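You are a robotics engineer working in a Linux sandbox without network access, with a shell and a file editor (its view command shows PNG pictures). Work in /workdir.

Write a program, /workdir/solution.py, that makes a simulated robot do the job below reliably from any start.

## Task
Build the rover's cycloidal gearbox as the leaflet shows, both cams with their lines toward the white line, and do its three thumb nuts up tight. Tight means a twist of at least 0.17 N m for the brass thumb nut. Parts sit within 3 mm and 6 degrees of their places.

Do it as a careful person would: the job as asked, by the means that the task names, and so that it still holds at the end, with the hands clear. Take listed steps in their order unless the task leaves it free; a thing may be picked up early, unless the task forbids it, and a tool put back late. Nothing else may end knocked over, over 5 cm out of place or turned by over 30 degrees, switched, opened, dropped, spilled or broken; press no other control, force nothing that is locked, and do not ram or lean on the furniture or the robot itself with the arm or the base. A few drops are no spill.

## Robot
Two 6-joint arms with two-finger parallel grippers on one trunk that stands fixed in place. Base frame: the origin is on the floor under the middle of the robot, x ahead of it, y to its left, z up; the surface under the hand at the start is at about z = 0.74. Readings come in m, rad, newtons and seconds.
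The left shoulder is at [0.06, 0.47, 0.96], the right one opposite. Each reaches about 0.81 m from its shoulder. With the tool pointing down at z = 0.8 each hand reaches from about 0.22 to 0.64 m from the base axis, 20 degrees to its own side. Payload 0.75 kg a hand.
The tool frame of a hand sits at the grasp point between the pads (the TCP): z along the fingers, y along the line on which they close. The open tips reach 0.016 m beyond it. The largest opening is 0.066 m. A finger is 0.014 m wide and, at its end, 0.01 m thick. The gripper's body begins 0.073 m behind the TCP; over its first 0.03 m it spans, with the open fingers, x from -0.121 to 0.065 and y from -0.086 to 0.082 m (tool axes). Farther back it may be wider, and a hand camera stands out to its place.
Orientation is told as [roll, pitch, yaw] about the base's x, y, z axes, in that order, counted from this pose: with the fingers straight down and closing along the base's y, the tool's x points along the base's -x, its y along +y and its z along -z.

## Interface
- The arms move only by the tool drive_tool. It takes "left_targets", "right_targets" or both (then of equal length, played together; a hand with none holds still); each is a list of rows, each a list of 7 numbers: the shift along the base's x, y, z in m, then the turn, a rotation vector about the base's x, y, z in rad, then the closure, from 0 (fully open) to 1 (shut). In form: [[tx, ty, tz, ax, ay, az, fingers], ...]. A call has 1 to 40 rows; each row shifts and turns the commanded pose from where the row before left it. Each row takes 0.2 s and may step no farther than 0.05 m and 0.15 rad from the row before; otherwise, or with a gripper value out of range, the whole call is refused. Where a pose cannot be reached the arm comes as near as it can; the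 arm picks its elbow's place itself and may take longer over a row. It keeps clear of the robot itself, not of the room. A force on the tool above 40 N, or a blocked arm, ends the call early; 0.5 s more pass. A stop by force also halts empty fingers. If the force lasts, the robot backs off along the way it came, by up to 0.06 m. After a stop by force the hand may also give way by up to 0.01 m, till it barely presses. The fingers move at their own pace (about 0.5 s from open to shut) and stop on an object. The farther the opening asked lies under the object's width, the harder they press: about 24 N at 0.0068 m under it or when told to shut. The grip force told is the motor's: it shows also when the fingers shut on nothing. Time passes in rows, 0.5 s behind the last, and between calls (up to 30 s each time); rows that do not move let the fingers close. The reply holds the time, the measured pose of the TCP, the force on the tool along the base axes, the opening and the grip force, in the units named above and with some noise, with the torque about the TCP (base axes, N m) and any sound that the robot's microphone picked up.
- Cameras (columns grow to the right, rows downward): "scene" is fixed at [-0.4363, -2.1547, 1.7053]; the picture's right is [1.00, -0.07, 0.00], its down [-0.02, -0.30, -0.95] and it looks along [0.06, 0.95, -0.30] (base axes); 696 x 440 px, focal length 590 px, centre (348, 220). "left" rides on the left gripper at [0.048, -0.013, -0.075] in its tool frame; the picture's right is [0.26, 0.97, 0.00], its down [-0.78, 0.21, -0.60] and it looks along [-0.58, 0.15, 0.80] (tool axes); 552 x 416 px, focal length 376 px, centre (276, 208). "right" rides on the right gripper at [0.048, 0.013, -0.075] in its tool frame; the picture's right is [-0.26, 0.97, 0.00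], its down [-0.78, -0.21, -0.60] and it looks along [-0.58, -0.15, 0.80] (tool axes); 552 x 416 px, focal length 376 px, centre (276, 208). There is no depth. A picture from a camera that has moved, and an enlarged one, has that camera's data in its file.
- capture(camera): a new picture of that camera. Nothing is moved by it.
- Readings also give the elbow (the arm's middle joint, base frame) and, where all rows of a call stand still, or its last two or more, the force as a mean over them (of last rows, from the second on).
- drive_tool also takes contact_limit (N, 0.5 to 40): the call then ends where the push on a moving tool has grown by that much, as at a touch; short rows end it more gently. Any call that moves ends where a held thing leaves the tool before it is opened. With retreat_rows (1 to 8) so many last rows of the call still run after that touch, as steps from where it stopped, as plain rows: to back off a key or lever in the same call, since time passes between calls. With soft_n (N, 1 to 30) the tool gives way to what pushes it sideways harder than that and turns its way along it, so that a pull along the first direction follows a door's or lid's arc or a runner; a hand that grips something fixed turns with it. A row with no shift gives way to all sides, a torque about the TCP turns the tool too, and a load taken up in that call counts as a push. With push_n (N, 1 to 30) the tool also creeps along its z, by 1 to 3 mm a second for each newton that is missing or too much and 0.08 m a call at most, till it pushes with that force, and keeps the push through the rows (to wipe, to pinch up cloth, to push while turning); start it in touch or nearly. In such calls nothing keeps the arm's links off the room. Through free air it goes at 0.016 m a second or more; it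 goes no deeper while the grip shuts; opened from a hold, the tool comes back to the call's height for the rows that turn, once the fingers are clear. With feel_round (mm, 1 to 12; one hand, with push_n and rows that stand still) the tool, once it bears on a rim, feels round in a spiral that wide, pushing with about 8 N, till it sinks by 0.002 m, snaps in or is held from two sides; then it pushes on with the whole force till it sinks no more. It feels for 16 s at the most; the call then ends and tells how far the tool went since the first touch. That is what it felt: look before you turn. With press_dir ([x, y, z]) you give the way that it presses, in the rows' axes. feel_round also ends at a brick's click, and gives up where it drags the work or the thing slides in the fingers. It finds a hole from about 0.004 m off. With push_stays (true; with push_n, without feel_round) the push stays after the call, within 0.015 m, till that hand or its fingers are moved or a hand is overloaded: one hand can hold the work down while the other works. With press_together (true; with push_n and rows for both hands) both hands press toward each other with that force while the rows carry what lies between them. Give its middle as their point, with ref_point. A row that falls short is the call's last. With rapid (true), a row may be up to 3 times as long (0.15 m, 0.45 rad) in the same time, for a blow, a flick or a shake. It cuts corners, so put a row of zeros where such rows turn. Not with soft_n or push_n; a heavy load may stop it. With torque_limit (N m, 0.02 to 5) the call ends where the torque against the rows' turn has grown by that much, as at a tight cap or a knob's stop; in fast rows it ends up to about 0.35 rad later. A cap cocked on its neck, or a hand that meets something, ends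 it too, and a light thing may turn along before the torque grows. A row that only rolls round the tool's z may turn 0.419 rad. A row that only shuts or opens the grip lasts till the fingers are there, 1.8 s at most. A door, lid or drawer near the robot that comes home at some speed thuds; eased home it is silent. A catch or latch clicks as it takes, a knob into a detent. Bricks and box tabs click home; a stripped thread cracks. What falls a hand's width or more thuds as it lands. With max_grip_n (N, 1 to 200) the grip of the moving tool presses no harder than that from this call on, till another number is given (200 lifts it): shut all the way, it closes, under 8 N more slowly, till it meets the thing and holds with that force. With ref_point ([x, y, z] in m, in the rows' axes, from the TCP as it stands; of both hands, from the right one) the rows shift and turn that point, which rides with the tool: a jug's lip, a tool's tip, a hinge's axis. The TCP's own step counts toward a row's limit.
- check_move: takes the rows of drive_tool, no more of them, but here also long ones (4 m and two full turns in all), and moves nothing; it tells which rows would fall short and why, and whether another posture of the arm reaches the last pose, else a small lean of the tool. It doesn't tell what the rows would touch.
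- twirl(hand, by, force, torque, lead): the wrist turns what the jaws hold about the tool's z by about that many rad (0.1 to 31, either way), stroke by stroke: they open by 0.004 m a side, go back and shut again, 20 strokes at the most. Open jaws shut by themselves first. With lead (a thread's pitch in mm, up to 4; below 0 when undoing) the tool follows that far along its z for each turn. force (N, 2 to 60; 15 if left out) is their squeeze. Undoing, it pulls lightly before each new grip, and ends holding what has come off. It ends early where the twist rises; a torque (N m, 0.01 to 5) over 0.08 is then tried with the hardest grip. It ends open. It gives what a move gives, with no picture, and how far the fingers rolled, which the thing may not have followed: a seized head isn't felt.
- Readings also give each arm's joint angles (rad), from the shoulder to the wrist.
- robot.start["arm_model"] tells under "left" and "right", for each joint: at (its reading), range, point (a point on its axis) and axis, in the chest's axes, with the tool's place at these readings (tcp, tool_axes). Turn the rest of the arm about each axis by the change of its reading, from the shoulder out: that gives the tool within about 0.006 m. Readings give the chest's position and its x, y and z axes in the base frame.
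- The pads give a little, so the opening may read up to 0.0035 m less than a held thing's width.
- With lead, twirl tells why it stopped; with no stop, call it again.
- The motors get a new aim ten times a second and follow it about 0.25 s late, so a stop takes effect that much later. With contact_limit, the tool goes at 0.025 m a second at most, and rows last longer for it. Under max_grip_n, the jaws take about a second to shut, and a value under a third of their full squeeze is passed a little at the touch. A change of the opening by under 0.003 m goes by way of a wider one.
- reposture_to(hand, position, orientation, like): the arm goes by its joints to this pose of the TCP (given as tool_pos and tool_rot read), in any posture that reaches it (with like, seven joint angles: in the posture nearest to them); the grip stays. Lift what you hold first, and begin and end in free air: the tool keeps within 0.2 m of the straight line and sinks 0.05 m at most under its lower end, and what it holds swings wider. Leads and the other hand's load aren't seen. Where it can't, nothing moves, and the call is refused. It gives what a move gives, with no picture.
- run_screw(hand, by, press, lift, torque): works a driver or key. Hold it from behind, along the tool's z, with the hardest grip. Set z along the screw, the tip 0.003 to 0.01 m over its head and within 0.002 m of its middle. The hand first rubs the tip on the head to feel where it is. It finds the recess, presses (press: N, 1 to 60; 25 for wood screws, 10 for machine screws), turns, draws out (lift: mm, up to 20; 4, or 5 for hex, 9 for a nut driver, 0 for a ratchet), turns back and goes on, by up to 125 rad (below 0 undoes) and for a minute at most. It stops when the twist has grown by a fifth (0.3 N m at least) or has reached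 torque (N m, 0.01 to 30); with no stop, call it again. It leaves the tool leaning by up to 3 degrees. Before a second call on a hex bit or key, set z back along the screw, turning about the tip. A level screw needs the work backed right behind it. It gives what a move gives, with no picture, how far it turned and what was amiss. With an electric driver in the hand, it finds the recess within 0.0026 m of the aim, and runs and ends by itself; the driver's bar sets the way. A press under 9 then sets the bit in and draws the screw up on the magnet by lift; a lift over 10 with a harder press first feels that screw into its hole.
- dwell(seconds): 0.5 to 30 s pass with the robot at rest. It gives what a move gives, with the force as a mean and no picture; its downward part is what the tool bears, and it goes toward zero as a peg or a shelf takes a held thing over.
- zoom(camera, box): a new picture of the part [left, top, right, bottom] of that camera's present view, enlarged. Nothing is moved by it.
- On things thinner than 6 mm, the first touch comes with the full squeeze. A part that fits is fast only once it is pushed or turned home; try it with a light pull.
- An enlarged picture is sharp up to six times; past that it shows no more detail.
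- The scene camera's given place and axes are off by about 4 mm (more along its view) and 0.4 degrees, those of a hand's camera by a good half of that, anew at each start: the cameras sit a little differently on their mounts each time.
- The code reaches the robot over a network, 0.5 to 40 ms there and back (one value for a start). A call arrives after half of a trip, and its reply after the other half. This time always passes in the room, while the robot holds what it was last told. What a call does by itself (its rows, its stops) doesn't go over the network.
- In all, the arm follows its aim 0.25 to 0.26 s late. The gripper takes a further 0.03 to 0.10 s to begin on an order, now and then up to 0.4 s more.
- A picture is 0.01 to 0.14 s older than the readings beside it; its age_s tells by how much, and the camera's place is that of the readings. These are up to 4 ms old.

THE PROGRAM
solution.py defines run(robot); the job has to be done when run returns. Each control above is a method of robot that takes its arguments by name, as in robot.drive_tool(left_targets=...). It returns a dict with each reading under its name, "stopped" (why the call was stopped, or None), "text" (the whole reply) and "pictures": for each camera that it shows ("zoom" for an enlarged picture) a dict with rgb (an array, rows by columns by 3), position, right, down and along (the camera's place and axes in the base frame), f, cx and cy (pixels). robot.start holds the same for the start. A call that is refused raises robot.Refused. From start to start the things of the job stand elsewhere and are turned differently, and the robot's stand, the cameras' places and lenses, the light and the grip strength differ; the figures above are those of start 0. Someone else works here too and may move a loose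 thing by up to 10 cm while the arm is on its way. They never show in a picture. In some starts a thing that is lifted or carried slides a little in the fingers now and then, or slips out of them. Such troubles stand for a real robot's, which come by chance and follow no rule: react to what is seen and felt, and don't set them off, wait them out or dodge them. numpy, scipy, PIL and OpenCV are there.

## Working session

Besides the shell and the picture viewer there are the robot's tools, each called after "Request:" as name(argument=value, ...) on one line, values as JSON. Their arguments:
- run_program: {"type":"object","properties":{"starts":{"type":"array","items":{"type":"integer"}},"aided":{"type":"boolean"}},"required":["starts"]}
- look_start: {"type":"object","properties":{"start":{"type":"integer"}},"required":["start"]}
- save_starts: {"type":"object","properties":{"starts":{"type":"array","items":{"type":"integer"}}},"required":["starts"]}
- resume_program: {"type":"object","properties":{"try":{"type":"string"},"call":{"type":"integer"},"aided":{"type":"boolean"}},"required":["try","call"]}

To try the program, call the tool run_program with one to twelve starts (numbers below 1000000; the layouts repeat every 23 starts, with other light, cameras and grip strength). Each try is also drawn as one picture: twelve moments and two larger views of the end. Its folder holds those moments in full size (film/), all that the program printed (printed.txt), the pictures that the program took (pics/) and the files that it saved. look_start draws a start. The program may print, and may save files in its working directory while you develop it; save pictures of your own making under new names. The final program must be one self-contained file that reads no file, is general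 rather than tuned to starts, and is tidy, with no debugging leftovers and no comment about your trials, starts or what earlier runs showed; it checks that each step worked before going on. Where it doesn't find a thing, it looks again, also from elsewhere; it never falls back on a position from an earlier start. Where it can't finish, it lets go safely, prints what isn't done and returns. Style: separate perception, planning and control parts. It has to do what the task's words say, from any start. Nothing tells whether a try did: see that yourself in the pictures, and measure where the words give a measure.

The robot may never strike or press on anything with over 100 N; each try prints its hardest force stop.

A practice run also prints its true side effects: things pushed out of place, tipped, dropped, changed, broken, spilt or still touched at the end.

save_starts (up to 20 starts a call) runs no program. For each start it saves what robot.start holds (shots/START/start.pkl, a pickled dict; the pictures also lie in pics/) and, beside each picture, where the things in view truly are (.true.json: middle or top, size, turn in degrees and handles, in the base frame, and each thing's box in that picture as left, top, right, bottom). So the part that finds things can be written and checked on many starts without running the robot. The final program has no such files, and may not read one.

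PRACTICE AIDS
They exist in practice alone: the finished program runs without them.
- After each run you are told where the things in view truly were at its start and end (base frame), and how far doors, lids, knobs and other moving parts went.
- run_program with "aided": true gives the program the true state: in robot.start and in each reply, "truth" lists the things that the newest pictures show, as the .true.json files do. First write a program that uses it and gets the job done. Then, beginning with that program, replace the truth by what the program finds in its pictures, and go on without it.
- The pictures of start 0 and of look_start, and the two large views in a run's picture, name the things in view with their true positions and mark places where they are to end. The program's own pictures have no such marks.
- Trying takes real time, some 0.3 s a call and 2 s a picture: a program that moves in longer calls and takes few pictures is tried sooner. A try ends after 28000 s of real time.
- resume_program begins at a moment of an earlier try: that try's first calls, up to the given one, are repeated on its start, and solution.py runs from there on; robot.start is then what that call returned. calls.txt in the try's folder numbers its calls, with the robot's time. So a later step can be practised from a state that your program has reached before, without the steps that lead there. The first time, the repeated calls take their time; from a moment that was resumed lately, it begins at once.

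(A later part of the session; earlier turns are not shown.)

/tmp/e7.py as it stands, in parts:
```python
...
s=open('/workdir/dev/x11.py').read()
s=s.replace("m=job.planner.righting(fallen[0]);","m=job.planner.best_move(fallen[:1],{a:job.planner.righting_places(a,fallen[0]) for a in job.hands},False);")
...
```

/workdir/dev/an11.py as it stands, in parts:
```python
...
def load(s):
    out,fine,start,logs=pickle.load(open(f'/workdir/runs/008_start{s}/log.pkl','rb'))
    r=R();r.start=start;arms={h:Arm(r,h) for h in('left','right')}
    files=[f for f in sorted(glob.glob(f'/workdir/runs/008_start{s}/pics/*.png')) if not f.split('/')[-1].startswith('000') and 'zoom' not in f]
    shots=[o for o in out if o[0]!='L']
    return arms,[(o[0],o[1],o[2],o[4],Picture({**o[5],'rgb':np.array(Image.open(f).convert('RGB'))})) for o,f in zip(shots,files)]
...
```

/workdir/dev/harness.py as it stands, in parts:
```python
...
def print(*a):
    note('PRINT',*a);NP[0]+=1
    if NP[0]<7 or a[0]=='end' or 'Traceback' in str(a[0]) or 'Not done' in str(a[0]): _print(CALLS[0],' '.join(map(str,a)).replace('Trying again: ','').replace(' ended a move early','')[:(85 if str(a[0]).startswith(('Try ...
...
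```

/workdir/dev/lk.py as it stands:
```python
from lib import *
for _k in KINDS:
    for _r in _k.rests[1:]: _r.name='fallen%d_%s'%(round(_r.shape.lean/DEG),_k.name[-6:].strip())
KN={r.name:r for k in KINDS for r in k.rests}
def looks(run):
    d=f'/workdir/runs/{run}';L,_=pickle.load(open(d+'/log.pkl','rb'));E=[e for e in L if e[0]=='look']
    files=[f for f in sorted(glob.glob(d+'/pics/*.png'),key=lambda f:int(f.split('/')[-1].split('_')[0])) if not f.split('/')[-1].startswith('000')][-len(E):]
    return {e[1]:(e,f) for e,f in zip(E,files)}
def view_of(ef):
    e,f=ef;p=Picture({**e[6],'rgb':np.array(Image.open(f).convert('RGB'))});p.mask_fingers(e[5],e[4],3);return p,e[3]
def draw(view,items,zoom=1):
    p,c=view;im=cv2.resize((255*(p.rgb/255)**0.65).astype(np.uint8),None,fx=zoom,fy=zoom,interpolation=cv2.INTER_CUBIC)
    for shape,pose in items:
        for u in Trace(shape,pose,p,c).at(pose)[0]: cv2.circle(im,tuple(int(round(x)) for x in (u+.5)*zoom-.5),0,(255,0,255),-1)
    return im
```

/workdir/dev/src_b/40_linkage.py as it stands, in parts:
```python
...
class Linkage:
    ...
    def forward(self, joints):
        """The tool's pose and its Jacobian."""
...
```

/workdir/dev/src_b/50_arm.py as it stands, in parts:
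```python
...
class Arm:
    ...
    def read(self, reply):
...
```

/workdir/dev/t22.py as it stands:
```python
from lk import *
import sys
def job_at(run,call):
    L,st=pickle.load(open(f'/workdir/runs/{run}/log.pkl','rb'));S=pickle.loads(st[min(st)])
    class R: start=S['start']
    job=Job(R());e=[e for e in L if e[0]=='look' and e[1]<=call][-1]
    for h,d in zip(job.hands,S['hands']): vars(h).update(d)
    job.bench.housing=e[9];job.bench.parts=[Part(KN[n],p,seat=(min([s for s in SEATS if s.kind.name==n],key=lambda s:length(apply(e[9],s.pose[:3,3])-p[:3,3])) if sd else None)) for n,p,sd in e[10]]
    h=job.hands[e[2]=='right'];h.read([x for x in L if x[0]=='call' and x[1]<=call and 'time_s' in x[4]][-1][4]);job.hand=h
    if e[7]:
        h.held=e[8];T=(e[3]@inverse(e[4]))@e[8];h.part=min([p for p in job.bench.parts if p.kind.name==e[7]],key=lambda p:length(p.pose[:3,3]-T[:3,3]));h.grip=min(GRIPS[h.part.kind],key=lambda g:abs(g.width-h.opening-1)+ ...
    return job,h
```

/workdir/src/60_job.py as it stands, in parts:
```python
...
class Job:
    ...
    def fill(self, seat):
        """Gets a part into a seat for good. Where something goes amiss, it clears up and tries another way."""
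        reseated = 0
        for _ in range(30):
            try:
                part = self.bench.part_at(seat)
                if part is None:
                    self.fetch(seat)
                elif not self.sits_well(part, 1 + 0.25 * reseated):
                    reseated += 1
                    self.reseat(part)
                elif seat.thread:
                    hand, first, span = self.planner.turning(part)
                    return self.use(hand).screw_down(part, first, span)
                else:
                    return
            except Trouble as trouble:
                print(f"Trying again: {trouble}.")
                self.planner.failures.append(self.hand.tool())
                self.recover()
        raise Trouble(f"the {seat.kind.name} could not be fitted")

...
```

```bash
cd /workdir; python - <<'EOF'
for run,k in (('039_start28',1),('041_start28',1)):
    n=-1;print(run)
    for l in open(f'runs/{run}/notes.txt'):
        w=l.replace('[',' ').replace(']',' ').split()
        if len(w)<2: continue
        if w[1]=='MOVE' and w[2]=='turning': n+=1;n-=(run[2]=='1' and 'PROBE' not in open(f'runs/{run}/notes.txt').read()[:0] and False)
        if n==(k if run[2]=='9' else 2*k):
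            if w[1]=='INSPECT': z=w[8]
            if w[1]=='opening' and w[2]=='0.00': o=w[3][:4]+'/'+w[4][:2]
            if w[1]=='tw': wd=','.join(x.rstrip('.') for x in w[4:7])
            if w[1]=='stroke': print(w[-1][:4],'z',z[:4],o,' '.join('%d'%(float(x)*100) for x in w[3:-1]),'(%s)'%wd,end=' | ')
    print()
EOF
grep -i "sound\|crack\|click" -l runs/039_start28/*.txt; python - <<'EOF'
import pickle
L,_=pickle.load(open('/workdir/runs/039_start28/log.pkl','rb'))
print([ (e[1],e[4]['text'][-100:]) for e in L if e[0]=='call' and any(w in e[4].get('text','') for w in ('heard','sound','crack','thud'))][:6])
print([e[4].keys() for e in L if e[0]=='call'][50])
EOF
```

```text
039_start28
0.00 z 6.16 23.7/22 17 (1,-1,0) | 0.32 z 5.89 24.0/21 13 (0,-0,-0) | 0.63 z 5.72 23.7/22 10 (0,-1,-0) | 0.95 z 5.54 23.7/21 12 (0,-0,-0) | 1.27 z 5.19 23.7/21 9 (1,0,0) | 1.59 z 5.09 23.6/21 9 (1,-0,0) | 1.90 z 4.04 24.0/21 15 (1,-0,0) | 2.22 z 3.93 23.5/21 12 (0,-0,0) | 2.54 z 4.01 24.1/21 12 (1,-0,0) | 2.86 z 2.89 24.2/22 11 (1,-0,0) | 3.17 z 3.33 23.8/21 12 (0,-0,0) | 3.49 z 2.5 23.4/22 18 (1,-0,0) | 3.81 z 2.42 23.6/21 9 (1,-0,0) | 4.13 z 2.38 23.9/21 12 (1,-0,-0) | 4.44 z 1.23 24.0/22 7 7 8 7 (1,-0,0) | 4.76 z 1.94 23.9/22 10 10 11 12 (1,-0,-0) | 5.08 z 1.64 23.9/22 11 7 14 10 (0,-0,-0) | 5.40 z 1.44 23.6/22 6 9 12 11 (1,-0,0) | 5.71 z 0.58 23.6/21 13 13 11 27 (1,0,0) | 6.03 z 0.32 23.8/22 33 20 20 15 (1,1,0) | 6.35 z 0.62 23.4/22 27 22 13 10 (1,2,0) | 6.67 z 0.65 23.8/22 25 14 11 12 (1,2,-0) | 6.98 z 0.14 23.6/21 23 10 9 16 (1,1,0) | 7.30 z -0.1 23.4/22 21 17 11 15 (1,-0,0) | 7.62 z 0.32 23.6/21 14 8 14 13 (1,1,0) | 7.94 z 0.73 23.6/22 16 1 16 16 (1,2,0) | 8.25 z 0.87 23.8/22 15 9 12 15 (1,0,0) | 8.57 z 0.47 23.8/22 9 9 14 13 (1,0,0) | 8.89 z 0.45 23.6/22 4 6 10 15 (1,1,0) | 9.21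 z 0.21 23.7/22 14 15 15 19 (1,2,0) | 9.52 z 0.8 23.6/22 15 10 12 20 (1,2,0) | 9.84 z 0.32 23.5/21 6 12 13 18 (1,1,-0) | 10.1 z 0.64 23.6/21 13 11 14 18 (1,1,0) | 10.4 z 0.26 23.5/22 9 10 16 20 (1,1,0) | 10.7 z 0.31 23.6/22 12 7 16 25 (1,1,0) | 
041_start28
0.00 z 6.24 23.8/22 15 (0,0,0) | 0.32 z 6.31 23.7/21 10 (1,0,-0) | 0.63 z 5.51 24.0/22 14 (0,0,0) | 0.95 z 5.6 24.1/22 13 (1,-0,0) | 1.27 z 5.27 23.9/21 14 (1,0,-0) | 1.59 z 4.85 23.4/22 13 (1,0,0) | 1.90 z 4.42 23.8/22 7 (1,0,0) | 2.22 z 4.32 23.6/21 13 (0,0,-0) | 2.54 z 3.77 23.7/22 9 (1,-0,0) | 2.86 z 3.59 24.0/22 17 (1,0,-0) | 3.17 z 3.35 24.1/22 9 (1,0,0) | 3.49 z 2.88 23.7/22 9 (-1,-0,0) | 3.81 z 2.49 23.6/21 11 (1,0,0) | 4.13 z 2.46 24.0/21 9 (0,-0,0) | 4.44 z 2.29 23.9/22 14 8 10 6 (1,-0,-0) | 4.76 z 1.74 24.2/22 10 5 13 5 (1,0,0) | 5.08 z 1.58 23.6/21 8 8 9 16 (0,-0,0) | 5.40 z 1.17 23.5/21 7 6 14 11 (1,-0,-0) | 5.71 z 0.88 23.8/22 13 9 10 24 (1,2,0) | 6.03 z 0.45 23.9/21 24 21 25 28 (1,1,-0) | 6.35 z 0.49 24.2/21 21 25 27 32 (1,2,-0) | 6.67 z 0.57 24.0/21 27 24 23 33 (1,2,-0) | 6.98 z 0.46 23.9/21 24 30 31 34 (1,2,-0) | 
[]
dict_keys(['stopped', 'text', 'time_s', 'left_tool_pos', 'left_tool_rot', 'left_force', 'left_wrist_torque', 'left_gripper_width', 'left_finger_force', 'left_joint angles', 'left_elbow', 'right_tool_pos', 'right_tool_rot', 'right_force', 'right_wrist_torque', 'right_gripper_width', 'right_finger_force', 'right_joint angles', 'right_elbow', "left joints allow a turn about the tool's z of", 'chest position', 'chest axes'])
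```

```bash
cd /workdir/dev; cat > t35.py <<'EOF'
from t22 import *
def series(run,k):
    L,st=pickle.load(open(f'/workdir/runs/{run}/log.pkl','rb'));C={e[1]:e[4] for e in L if e[0]=='call'}
    job,_=job_at(run,200);n=-1;out=[]
    for l in open(f'/workdir/runs/{run}/notes.txt'):
        w=l.split()
        if len(w)<3: continue
        if w[1]=='MOVE' and w[2]=='turning': n+=1;h=job.hands[w[3]=='right']
        if n==k and w[1] in('tw','op'):
            r=C[int(w[0])];h.read(r);T,J=h.linkage.forward(h.joints);W=np.r_[np.array(r[h.side+'_force'])/1000,r[h.side+'_wrist_torque']]
            out.append((w[1],float(w[2]),J.T@W,W,float(w[-1]),r['time_s']))
    return out
if __name__=='__main__':
  for run,k in(('039_start28',1),('041_start24',0)):
    S=series(run,k);print(run)
    for i in (1,2):
        print(' '.join(('%d'%((s[1] if i==1 else s[2][5])*100) if s[0]=='tw' else '|(%d)'%((s[1] if i==1 else s[2][5])*100)) for s in S[24:][:110]))
    print(np.array([s[3]*[1000,1000,1000,1,1,1] for s in S[30:36]]))
EOF
python t35.py
```

```text
039_start28
|(14) 9 |(11) 12 |(17) 7 7 8 7 |(12) 10 10 11 12 |(15) 11 7 14 10 |(9) 6 9 12 11 |(11) 13 13 11 27 |(13) 33 20 20 15 |(8) 27 22 13 10 |(13) 25 14 11 12 |(6) 23 10 9 16 |(9) 21 17 11 15 |(9) 14 8 14 13 |(17) 16 1 16 16 |(13) 15 9 12 15 |(8) 9 9 14 13 |(10) 4 6 10 15 |(15) 14 15 15 19 |(10) 15 10 12 20 |(15) 6 12 13 18 |(13) 13 11 14 18 |(7) 9 10 16 20 |(11) 12 7 16 25
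|(13) 10 |(11) 12 |(15) 6 7 9 9 |(10) 9 10 11 13 |(13) 9 7 14 11 |(8) 5 9 11 12 |(10) 12 12 11 26 |(12) 32 19 20 14 |(7) 25 21 14 10 |(12) 24 13 11 12 |(5) 21 10 9 16 |(8) 20 17 11 15 |(7) 13 8 14 12 |(16) 15 1 16 16 |(12) 14 8 13 15 |(8) 9 8 14 14 |(10) 3 6 10 15 |(15) 13 13 15 19 |(9) 14 10 12 20 |(15) 5 12 13 18 |(11) 12 11 14 19 |(7) 9 10 16 20 |(10) 10 7 16 25
[[  0.3   -0.9   -0.5    0.04  -0.16   0.1 ]
 [-11.5   10.6    0.2   -0.02  -0.25   0.13]
 [-11.4   11.1   -0.2   -0.07  -0.27   0.13]
 [ 13.6  -16.1   -2.1    0.05   0.06   0.13]
 [ 13.   -13.9   -1.3    0.09   0.04   0.12]
 [  7.1   -6.7   -0.9    0.16  -0.1    0.14]]
041_start24
|(15) -3 -9 -4 9 -2 |(14) -9 4 -9 -8 3 |(15) 3 -1 -5 -5 11 |(16) 0 -8 -17 -13 0 |(15) -8 -11 -21 -11 0 |(15) -5 -11 -1 -8 3 |(14) 21 28 9 19 |(13) 30 26 3 16 24 |(15) 32 7 -8 20 |(15) 51 12 13 19 41 |(15) 34 -4 6 32 33
|(-11) 3 7 3 -7 1 |(-10) 8 -2 7 5 -3 |(-11) -1 1 3 3 -9 |(-12) 0 7 13 9 -1 |(-11) 7 9 16 8 0 |(-11) 4 9 0 5 -3 |(-10) -16 -21 -7 -16 |(-9) -23 -21 -2 -13 -19 |(-11) -25 -5 6 -16 |(-11) -40 -8 -10 -16 -33 |(-11) -26 3 -5 -26 -27
[[ 16.4    9.8   -2.7   -0.04   0.02   0.16]
 [ 13.1    7.1   -1.6    0.     0.3    0.12]
 [ 11.2    6.8   -1.5   -0.05   0.22   0.14]
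 [ -5.4   -7.1    1.7    0.23   0.09   0.09]
 [ -7.    -9.9    1.5    0.26   0.03   0.11]
 [-11.   -14.6    1.3    0.15  -0.17   0.18]]
```

```bash
cd /workdir; f(){ awk -v a=$2 -v b=$3 '$1>=a && $1<=b' runs/$1/notes.txt | sed 's/  */ /g; s/Trying again: //' | cut -c1-100; }; f 041_start24 99 140 | grep -v STOCK | head -48; grep -n "MOVE" runs/041_start24/notes.txt | cut -c1-100; grep "MOVE thumb" runs/039_start24/notes.txt runs/038_start1/notes.txt | cut -c1-120
```

```text
99 PRINT 18 parts [500.81 -4.71]
99 STATE
99 MOVE thumb nut left tilt 39 cost 4.76 w 24.40 stage [613. 37.] t=229
101 locate thumb nut 0.93 474 [-0.19 1.48 -0.03] -5.8 
104 locate thumb nut 0.91 463 [-0.35 0.32 0.02] -1.9 
105 inch [ 7.84 -2.1 22.91] [-1.97 -0.41 0.34]
106 inch [5.74 3.47 4.37] [-0.02 0.93 0.99]
107 locate thumb nut 0.92 465 [ 0.12 -0.2 -0.02] -0.4 
108 inch [ 9.05 1.01 21.89] [-1.11 -0.93 0.27]
109 inch [5.86 4.72 3.95] [0.29 0.54 0.56]
110 locate thumb nut 0.90 468 [-0.32 0.67 -0.06] 8.1 
111 inch [ 9.89 2.3 21.61] [-1.52 -1.17 0.81]
112 inch [7.31 7.19 3.05] [-0.52 0.12 1.45]
113 locate thumb nut 0.92 471 [ 0.23 -0.25 -0.12] 14.9 
114 inch [ 9.33 5.38 19.38] [-1.32 -0.94 0.89]
115 inch [8.08 7.56 2.68] [-0.73 -0.01 1.42]
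116 locate thumb nut 0.92 462 [ 0.37 -0.55 0.17] -4.8 
117 inch [ 9.42 6.13 19.19] [-1.08 -1.23 0.48]
119 inch [7.81 8.37 2.38] [-0.24 -0.11 1.09]
120 locate thumb nut 0.93 461 [-0.21 0.41 -0.19] -12.7 
121 inch [ 9.05 5.45 18.59] [-0.79 -0.77 0.04]
122 inch [6.33 9.06 1.43] [0.2 0.62 1.08]
122 PRINT the fingers do not get down beside the thumb nut.
123 MOVE cover right tilt 12 cost 0.86 w 18.00 seat [ 554. -392.] t=121
126 locate cover 0.98 1091 [-1.14 4.11 -0.08] 0.4 
129 locate cover 0.96 702 [-0.44 -0.45 -0.01] -0.1 
130 inch [0.47 0.64 1.18] [-0.01 -0.05 0.2 ]
131 opening 0.00 17.20 29.10
132 held 0.99 452 [0.34 0.11 0.12] [-0.17 -0.24 -0.35]
134 held 0.98 452 [ 0.17 0.06 -0.08] [-0.02 0.02 -0.08]
134 housing [-0.17 0.09 -0.04] [-0.13 -0.06 0.01]
135 inch [-0.2 -0.34 -4.64] [ 0.22 0.13 -0.08]
136 sink [-0.08 -0.25 1.44]
138 opening 20.50 20.00 0.10
140 housing [ 0.05 0.17 -0.04] [-0.13 -0.15 0.04]
140 INSPECT cover 0.96 483 [-0.46 0.14 0.2 ] [0.1 0.25 0.2 ]
140 STATE 15
140 MOVE thumb nut right tilt 18 cost 0.90 w 24.40 seat [370. -53.] t=302
28:99 MOVE thumb nut left tilt 39 cost 4.76 w 24.40 stage [613.  37.] t=229
49:123 MOVE cover right tilt 12 cost 0.86 w 18.00 seat [ 554. -392.] t=121
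63:140 MOVE thumb nut right tilt 18 cost 0.90 w 24.40 seat [370. -53.] t=302
78:155 MOVE turning right tilt 36 span 127
317:346 MOVE turning right tilt 36 span 127
356:410 MOVE thumb nut left tilt 18 cost 1.12 w 24.40 seat [423. 279.] t=275
374:429 MOVE turning left tilt 30 span 112
592:599 MOVE turning left tilt 30 span 112
runs/039_start24/notes.txt:99 MOVE thumb nut left tilt 39 cost 4.46 w 24.40 stage [613.  37.] t=246
runs/039_start24/notes.txt:123 MOVE thumb nut left tilt -36 cost 4.00 w 24.40 stage [613.  39.] t=289
runs/039_start24/notes.txt:125 MOVE thumb nut left tilt -39 cost 4.39 w 24.40 stage [614.  38.] t=299
runs/039_start24/notes.txt:431 MOVE thumb nut right tilt 18 cost 0.90 w 24.40 seat [367. -51.] t=910
runs/039_start24/notes.txt:753 MOVE thumb nut left tilt 18 cost 1.12 w 24.40 seat [423. 279.] t=880
runs/039_start24/notes.txt:1053 MOVE thumb nut left tilt 48 cost 5.52 w 24.40 stage [615.  37.] t=2051
runs/039_start24/notes.txt:1056 MOVE thumb nut left tilt 51 cost 8.00 w 24.40 stage [613.  40.] t=2060
runs/039_start24/notes.txt:1080 MOVE thumb nut left tilt 12 cost 0.51 w 24.40 seat [336.  84.] t=2107
runs/038_start1/notes.txt:386 MOVE thumb nut right tilt 18 cost 0.90 w 24.40 seat [368. -51.] t=780
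```

```bash
cd /workdir; ls; wc -l src/*; cat dev/harness.py; cat dev/mk.py
```

```text
dev
pics
runs
shots
solution.py
src
start0
    28 src/00_head.py
    65 src/10_geometry.py
   127 src/20_shape.py
   186 src/22_parts.py
    66 src/24_kinds.py
   188 src/30_fit.py
    81 src/32_find.py
   193 src/34_parts_find.py
    54 src/36_calibration.py
    99 src/40_linkage.py
    92 src/42_room.py
   328 src/44_plan.py
   186 src/50_arm.py
   257 src/52_hand.py
   263 src/60_job.py
  2213 total
import resource,pickle,base64,traceback,time,zlib
np.set_printoptions(precision=2,suppress=True,linewidth=170)
LOG=[];CALLS=[0];LINES=[]
def note(*a):
    open('notes.txt','a').write('%d '%CALLS[0]+' '.join(('%.2f'%x if isinstance(x,float) else str(x)) for x in a)+'\n')
class Proxy:
    Refused=Exception
    def __init__(s,r): s.r=r;s.start=r.start;s.Refused=r.Refused
    def __getattr__(s,n):
        f=getattr(s.r,n)
        def g(**k):
            o=f(**k);CALLS[0]+=1
            LOG.append(('call',CALLS[0],n,k,{a:b for a,b in o.items() if a!='pictures'}));return o
        return g
def traced(cls,name,after):
    f=getattr(cls,name) if cls else globals()[name]
    def g(*a,**k):
        o=f(*a,**k);after(o,*a,**k);return o
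    setattr(cls,name,g) if cls else globals().__setitem__(name,g)
for _k in KINDS:
    for _r in _k.rests[1:]: _r.name='fallen%d_%s'%(round(_r.shape.lean/DEG),_k.name[-6:].strip())
KN={r.name:r for k in KINDS for r in k.rests}
def dump(job):
    return dict(calls=CALLS[0],start={k:(v if k!='pictures' else {c:{a:b for a,b in p.items() if a!='rgb'} for c,p in v.items()}) for k,v in job.hands[0].robot.start.items()},
        hands=[{k:v for k,v in vars(h).items() if k not in('robot','bench','linkage','part','grip','reply')} for h in job.hands],housing=job.bench.housing,
        parts=[(p.kind.name,p.seat and SEATS.index(p.seat),{k:v for k,v in vars(p).items() if k not in('kind','seat')}) for p in job.bench.parts],hand=job.hands.index(job.hand),n=getattr(job,'n',0))
def restore(robot,st):
    robot.start=st['start'];job=Job(robot);CALLS[0]=st['calls'];job.bench.housing=st['housing'];job.bench.parts=[Part(KN[n],seat=None if k is None else SEATS[k],**d) for n,k,d in st['parts']];job.hand=job.hands[st['hand']];job.n=st.get('n',sum(p.seat is not None for p in job.bench.parts))
    for h,d in zip(job.hands,st['hands']): vars(h).update(d)
    return job
def _look(o,h): LOG.append(('look',CALLS[0],h.side,o[1].copy(),h.mount.copy(),h.opening,dict(f=o[0].f,cx=o[0].centre[0]+.5,cy=o[0].centre[1]+.5),h.part and h.part.kind.name,h.held,h.bench.housing,[(p.kind.name,p.pose.copy(),p.seat is not None) for p in h.bench.parts]))
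traced(Arm,'look',_look)
def _follow(o,h,path,*a,**k): LOG.append(('follow',CALLS[0],h.side,np.array(path),h.joints+h.offsets,h.part and h.part.kind.name))
traced(Arm,'follow',_follow)
def _move(m,*a,**k): note('MOVE',m.part.kind.name,m.arm.side,'tilt %d'%round(-np.arcsin(m.grip.pose[2,0])/DEG),'cost',float(m.cost),'w',m.grip.width,'seat' if m.places is None else 'stage',m.part.pose[:2,3].round(),'t=%d'%m.arm.reply['time_s'])
traced(Planner,'next_move',_move)
traced(Job,'reseat',lambda o,j,p:note('MOVE reseat',p.kind.name))
def _held(f,kind,held,*a,**k): d=difference(f.pose,held);note(' held',f.score,f.count,d[:3],d[3:]/DEG)
traced(None,'fit_held',_held)
def _tab(f,kind,pose,view,others,reach,*a):
    d=difference(f.pose,pose);note(' locate',kind.name[:9],f.score,f.count,d[:3],'%.1f'%(d[5]/DEG),'LEAN %.0f'%(lean_of(f.pose)/DEG) if lean_of(f.pose)>2*DEG else '')
traced(None,'fit_near_table',_tab)
def _inch(o,h,goals,point,*a,**k): note(' inch',apply(h.tool(),point)-apply(goals[-1],point),difference(h.tool(),goals[-1])[3:]/DEG)
traced(Arm,'inch',_inch)
traced(Hand,'sight_housing',lambda o,h,*a:note(' housing',difference(o,h.bench.housing)[:3],difference(o,h.bench.housing)[3:]/DEG))
traced(Hand,'sink',lambda o,h,t,d:note(' sink',(h.tool()@h.held)[:3,3]-t[:3,3]))
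traced(None,'fit_at_seat',lambda f,k,s,*a:note(' INSPECT',k.name,f.score,f.count,difference(f.pose,s)[:3],difference(f.pose,s)[3:]/DEG))
traced(Job,'look_for',lambda o,j,k,at:note('LOOKFOR',k.name,at,j.bench.parts[-1].kind.name,j.bench.parts[-1].pose[:2,3],j.bench.lacks(k)))
traced(Job,'look_at',lambda o,j,p,*a:note('LOOKAT',p.round()))
traced(Job,'take_stock',lambda o,j,s:note('STOCK',' '.join('%s(%d,%d)%.2f'%(p.kind.name[:3],*p.pose[:2,3],p.score) for p in j.bench.parts)))
traced(Planner,'turning',lambda o,*a:note('MOVE turning',o[0].side,'tilt %d span %d'%(round(np.arccos(-o[1][2,2])/DEG),round(o[2]/DEG))))
traced(Hand,'swing',lambda o,h,foot,first,angles,*a:note(' tw' if h.closure==1 else ' op',float(o),float(np.dot(h.reply[h.side+'_wrist_torque'],h.tool()[:3,2])),(h.tool()[:3,3]-(pose_of(foot,yaw=-angles[-1])@first)[:3,3]).round(),float(angles[-1])))
traced(Hand,'stroke',lambda o,h,n,*a:note(' stroke',float(o[0]),np.array(o[1]),float(n.turned/TURN)))
traced(Job,'learn_from',lambda o,j,h,v,f:note(' cal',h.side,f and '%.2f'%f.score))
_print=print
NP=[0]
def print(*a):
    note('PRINT',*a);NP[0]+=1
    if NP[0]<7 or a[0]=='end' or 'Traceback' in str(a[0]) or 'Not done' in str(a[0]): _print(CALLS[0],' '.join(map(str,a)).replace('Trying again: ','').replace(' ended a move early','')[:(85 if str(a[0]).startswith(('Trying','While')) else 330)])
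traced(Arm,'set_opening',lambda o,h,w,*a:note(' opening',float(w),h.opening,h.reply[h.side+'_finger_force']))
def pick_state(robot):
    S=[pickle.loads(zlib.decompress(base64.b64decode(s))) for s in STATE];st=robot.start
    def gap(s):
        h=s['hands'][s['hand']];side=h['side'];p=st['pictures'].get(side) if st.get('pictures') else None
        T=Linkage(s['start']['arm_model'][side],pose_of((0,0,960))).forward(h['joints'])[0]
        return length(np.array(p['position'])*1000-(T@h['given_mount'])[:3,3]) if p else length(np.array(st[side+'_tool_pos'])*1000-T[:3,3]) if side+'_tool_pos' in st else 1e9
    g=[gap(s) for s in S];note('RESUME',np.array(g));return S[int(np.argmin(g))]
def run(robot):
    robot=Proxy(robot);states={}
    try:
        if STATE: job=restore(robot,pick_state(robot))
        else: job=Job(robot);job.prepare();print(len(job.bench.parts),'parts',job.bench.housing[:2,3])
        states[CALLS[0]]=pickle.dumps(dump(job));note('STATE')
        for n,seat in enumerate(SEATS):
            if FIRST<=n<LAST and n>=getattr(job,'n',0):
                job.fill(seat);job.n=n+1;states[CALLS[0]]=pickle.dumps(dump(job));note('STATE',n+1)
        job.stand_back();print('end',job.hand.reply['time_s'],'cpu %d'%time.process_time(),'MB',resource.getrusage(0).ru_maxrss//1024)
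    except Trouble as t: print('Not done',t)
    except Exception: print('Traceback',traceback.format_exc()[-300:])
    pickle.dump((LOG,states),open('log.pkl','wb'))
"""mk.py FIRST LAST [run call] [extra.py]: builds a practice solution"""
import glob,sys,pickle,base64,zlib
a=sys.argv[1:];extra=''.join(open(x).read() for x in a if x.endswith('.py'));a=[x for x in a if not x.endswith('.py')]
src=''.join(open(f).read() for f in sorted(glob.glob('/workdir/src/*.py')))
st=[base64.b64encode(zlib.compress(pickle.load(open(f'/workdir/runs/{r}/log.pkl','rb'))[1][int(c)])) for r,c in zip(a[2::2],a[3::2])]
src+=f'\nFIRST,LAST={a[0]},{a[1]}\nSTATE={st!r}\n'+open('/workdir/dev/harness.py').read()+extra
open('/workdir/solution.py','w').write(src);compile(src,'solution.py','exec')
```

```bash
cd /workdir; cat src/60_job.py
```

```text
# ======================================================================================
# Control: the job
# ======================================================================================

CALIBRATION_LOOKS = ((300, 0, 0.25, 0.9), (300, 0, 0.25, -0.9), (240, 0, 0.3, 0), (400, 0.3, 0.45, 0),
                     (230, 0.5, 0.4, 1.6), (230, -0.5, 0.4, -1.6), (220, 0, 0.65, 2.6), (220, 0, 0.65, -2.6), (200, 0, 0.2, 0))
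YAW_TOLERANCE = {GOLD_CAM: 4 * DEG, RED_CAM: 4 * DEG, ORANGE_DISC: 1.8 * DEG, BLUE_DISC: 1.8 * DEG}


class Job:
    """Only one hand is out at a time; the other is parked. lost is the part that went missing last, where it was last known."""

    def __init__(self, robot):
        self.bench = Bench()
        self.hands = [Hand(robot, side, self.bench) for side in ("left", "right")]
        self.calibration, self.planner = Calibration(self.hands), Planner(self.hands, self.bench)
        self.hand, self.lost = self.hands[0], None

    def use(self, hand):
        if hand is not self.hand:
            self.hand.park()
        self.hand = hand
        return hand

    def prepare(self):
        for hand in self.hands[::-1]:
            hand.reposture(hand.linkage.posture(hand.home))
            hand.parked = True
        sightings = []
        for hand in self.hands[::-1]:
            self.find_own_fingers(self.use(hand))
            self.search_housing(hand)
            self.calibrate(hand)
            sightings += self.survey(hand)
        self.take_stock(sightings)

    def find_own_fingers(self, hand):
        for opening in (20, MAX_OPENING):
            hand.set_opening(opening)
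            fit = find_fingers(hand.look()[0], hand.opening, hand.mount)
            if fit.score > 0.7:
                self.calibration.add_fingers(hand, fit)

    def learn_from(self, hand, view, fit):
        if fit:
            self.calibration.add_housing(hand, view[1], fit)
            self.bench.housing = self.calibration.housing
        return bool(fit)

    def search_housing(self, hand):
        """Looks about in front of the robot until the hand's camera finds the housing."""
        for distance, number in itertools.product((330, 260), range(9)):
            point = self.bench.housing[:3, 3] + np.r_[polar(42 * np.sqrt(number), -2.4 * number), 0]
            hand.go(best_view(hand, self.bench, point, distance))
            view = hand.look()
            if self.learn_from(hand, view, find_housing(view)):
                return
        raise Trouble(f"the {hand.side} camera does not find the housing")

    def calibrate(self, hand):
        """Looks at the housing from all round; where that fails often, once more."""
        pending = list(CALIBRATION_LOOKS)
        for _ in range(2):
            for look in list(pending):
                distance, heading, tilt, roll = look
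                point = self.bench.housing[:3, 3]
                poses = [view_pose(hand, point, distance * farther, hand_turn(hand.linkage.bearing(point) + heading, tilt + more, roll))
                         for farther in (1, 1.2, 1.4) for more in np.arange(0, 0.5, 0.05)]
                pose = next((pose for pose in poses if pose[2, 3] > PLATE_Z + 30 and np.isfinite(hand.strain(pose))), None)
                if pose is not None:
                    hand.go(pose)
                    view = hand.look()
                    if self.learn_from(hand, view, track_housing(view, self.bench.housing, len(pending) > 6) or find_housing(view)):
                        pending.remove(look)
            if len(pending) < 3:
                return
        if len(pending) > 5:
            raise Trouble(f"the {hand.side} camera shows the housing too seldom to steer by")

    def survey(self, hand):
        """Sightings of parts on the hand's half of the table."""
        side, sightings = np.sign(hand.linkage.shoulder[1]), []
        for row, y in enumerate((60, 230, 400)):
            for x in (-140, 0, 135)[::1 - 2 * (row % 2)]:
                point = np.r_[self.bench.housing[:2, 3] + (x, side * (y + 60 * (x == 0 and row == 0))), TABLE_Z]
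                hand.go(best_view(hand, self.bench, point, 320, 1.0), MAX_OPENING)
                sightings += spot_parts(hand.look(), KINDS, self.bench.housing)
        return sightings

    def look_at(self, point, distance, shunned=()):
        """A view of a point through the hand that gets the better one."""
        hand = self.use(min(self.hands, key=lambda hand: length(hand.linkage.shoulder[:2] - point[:2]) - 40 * (hand is self.hand)))
        hand.go(best_view(hand, self.bench, point, distance, 2.0, shunned), MAX_OPENING)
        return hand.look()

    def take_stock(self, sightings):
        """Lists the parts on the table, with a closer look at each doubtful one, and looks for those that are missing."""
        checked = []
        while True:
            self.bench.parts = merge_sightings(sightings, [])
            doubtful = [part.pose[:3, 3] for part in self.bench.parts
                        if part.score < 0.8 and all(length(part.pose[:3, 3] - point) > 25 for point in checked)]
            if not doubtful:
                break
            checked.append(doubtful[0])
            fresh = spot_parts(self.look_at(checked[-1], 220), KINDS, self.bench.housing)
            sightings = [part for part in sightings if length(part.pose[:3, 3] - checked[-1]) > 18]
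            sightings += [part for part in fresh if part.score > (0.65 if length(part.pose[:3, 3] - checked[-1]) < 18 else 0.8)]
        for kind in filter(self.bench.lacks, KINDS):
            self.look_for(kind, self.bench.housing[:2, 3])

    def look_for(self, kind, first):
        """Looks round for the missing parts of a kind, first at one place and then all over the table."""
        centre = self.bench.housing[:2, 3]
        grid = [centre + (x, y) for x in (-140, 0, 135) for y in (-400, -260, -120, 0, 120, 260, 400) if x or y]
        taken = []
        for xy in [first] * 2 + sorted(grid, key=lambda xy: length(xy - first)):
            view = self.look_at(np.r_[xy, TABLE_Z], 300, taken[-1:])
            taken.append(view[1])
            seen = spot_parts(view, [kind], self.bench.housing) + spot_fallen(view, kind, self.bench.housing)
            for part in merge_sightings(seen, self.bench.parts)[len(self.bench.parts):]:
                if self.hand.locate(part, self.look_at(part.pose[:3, 3], 190, [view[1]]), 14, 0.7):
                    self.bench.parts.append(part)
            if not self.bench.lacks(kind):
                return

    def lose(self, part, place):
        self.bench.parts.remove(part)
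        self.lost = Part(part.kind.upright, place)

    def reach(self, move):
        """Takes the move's hand over its part, which has to show from there or else from the side."""
        hand, part = self.use(move.arm), move.part
        if hand.approach(move):
            return hand
        view = self.look_at(part.pose[:3, 3], 200, [hand.tool() @ hand.mount])
        if not self.hand.locate(part, view, 14, 0.65):
            self.lose(part, part.pose)
            raise Trouble(f"the {part.kind.name} is no longer where it was seen")
        if move.grip.kind is part.kind:
            self.use(hand).approach(move)
        return hand

    def fetch(self, seat):
        """Makes one move toward filling a seat."""
        lost, self.lost = self.lost, None
        if lost:
            self.look_for(lost.kind, lost.pose[:2, 3])
        if not self.bench.loose(seat.kind):
            self.look_for(seat.kind, self.bench.housing[:2, 3])
        if not self.bench.loose(seat.kind):
            raise Trouble(f"a {seat.kind.name} is nowhere to be seen")
        move = self.planner.next_move(seat)
        hand, part = self.reach(move), move.part
        if not self.planner.still_good(move):
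            return
        hand.take(move)
        if move.places:
            hand.set_down(self.planner.placing(hand, move.places))
            part.staged = part.kind is move.grip.kind
            return
        release = inverse(self.bench.housing) @ self.planner.placing(hand, self.planner.release_places(seat))
        goal = pose_of(seat.pose[:3, 3], yaw=yaw_of(release))
        self.lodge(seat, hand.enter(seat, goal), release[2, 3] - goal[2, 3])

    def lodge(self, seat, target, height):
        """Lowers the part that has entered its seat toward a height above the target, turns it right and lets it go."""
        hand, part = self.hand, self.hand.part
        hand.sink(shifted(target, UP * height), 1.5 if part.kind.period == TURN else max(5.5 + seat.thread - height, 1.5))
        if part.kind in YAW_TOLERANCE:
            hand.align(seat.pose, YAW_TOLERANCE[part.kind] / 2)
        part.pose, part.seat = self.bench.housing @ seat.pose, seat
        hand.let_go()

    def sits_well(self, part, lenience):
        """Whether a part sits down on its seat, level and pointing the right way. In doubt it is looked at twice."""
        view = self.hand.look()
        for last in (False, True):
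            misfit = self.hand.inspect(part, view)
            if misfit is not None and misfit[2] < part.seat.thread + 2 and length(misfit[3:5]) < 4 * DEG:
                if abs(misfit[5]) < lenience * YAW_TOLERANCE.get(part.kind, TURN):
                    return True
            if not last:
                view = self.look_at(apply(self.bench.housing, part.seat.pose[:3, 3]), 170, [view[1]])
        if misfit is None:
            self.lose(part, part.pose)
            raise Trouble(f"the {part.kind.name} is not to be seen on its seat")
        return False

    def reseat(self, part):
        move = self.planner.any_grip(part)
        if not np.isfinite(move.cost):
            raise Trouble(f"the {part.kind.name} does not sit right, and there is no room to take hold of it")
        hand = self.use(move.arm)
        if not hand.approach(move):
            raise Trouble(f"the {part.kind.name} does not show on its seat")
        hand.take(move)
        hand.slide(shifted(hand.tool(), -2 * UP), 1, 4)
        self.lodge(part.seat, self.bench.housing @ part.seat.pose, 0)

    def fill(self, seat):
        """Gets a part into a seat for good. Where something goes amiss, it clears up and tries another way."""
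        reseated = 0
        for _ in range(30):
            try:
                part = self.bench.part_at(seat)
                if part is None:
                    self.fetch(seat)
                elif not self.sits_well(part, 1 + 0.25 * reseated):
                    reseated += 1
                    self.reseat(part)
                elif seat.thread:
                    hand, first, span = self.planner.turning(part)
                    return self.use(hand).screw_down(part, first, span)
                else:
                    return
            except Trouble as trouble:
                print(f"Trying again: {trouble}.")
                self.planner.failures.append(self.hand.tool())
                self.recover()
        raise Trouble(f"the {seat.kind.name} could not be fitted")

    def recover(self):
        """Brings the hand into free air, with nothing in it."""
        hand = self.hand
        for _ in range(4):
            try:
                if hand.part is not None:
                    hand.set_opening(0)
                    if not hand.holds_on():
                        self.lose(hand.part, hand.tool())
                        hand.part = None
                hand.withdraw()
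                if hand.part is not None:
                    hand.set_down(self.planner.placing(hand, self.planner.refuges(hand, hand.part)))
                return
            except Trouble as trouble:
                print(f"While clearing up: {trouble}.")
        raise Trouble(f"the {hand.side} hand does not get free")

    def stand_back(self):
        """Lets go of whatever is held, on the table if that can be done, and takes the hands clear."""
        try:
            self.recover()
        except Trouble:
            self.hand.part = None
            self.hand.set_opening(MAX_OPENING)
        self.hand.park()


def run(robot):
    job, pending = Job(robot), list(SEATS)
    try:
        job.prepare()
        while pending:
            job.fill(pending[0])
            pending.pop(0)
    except Trouble as trouble:
        print(f"Stopping: {trouble}. Not done: {', '.join(seat.kind.name for seat in pending)}.")
    try:
        job.stand_back()
    except Trouble as trouble:
        print(f"The hands are not clear: {trouble}.")
```

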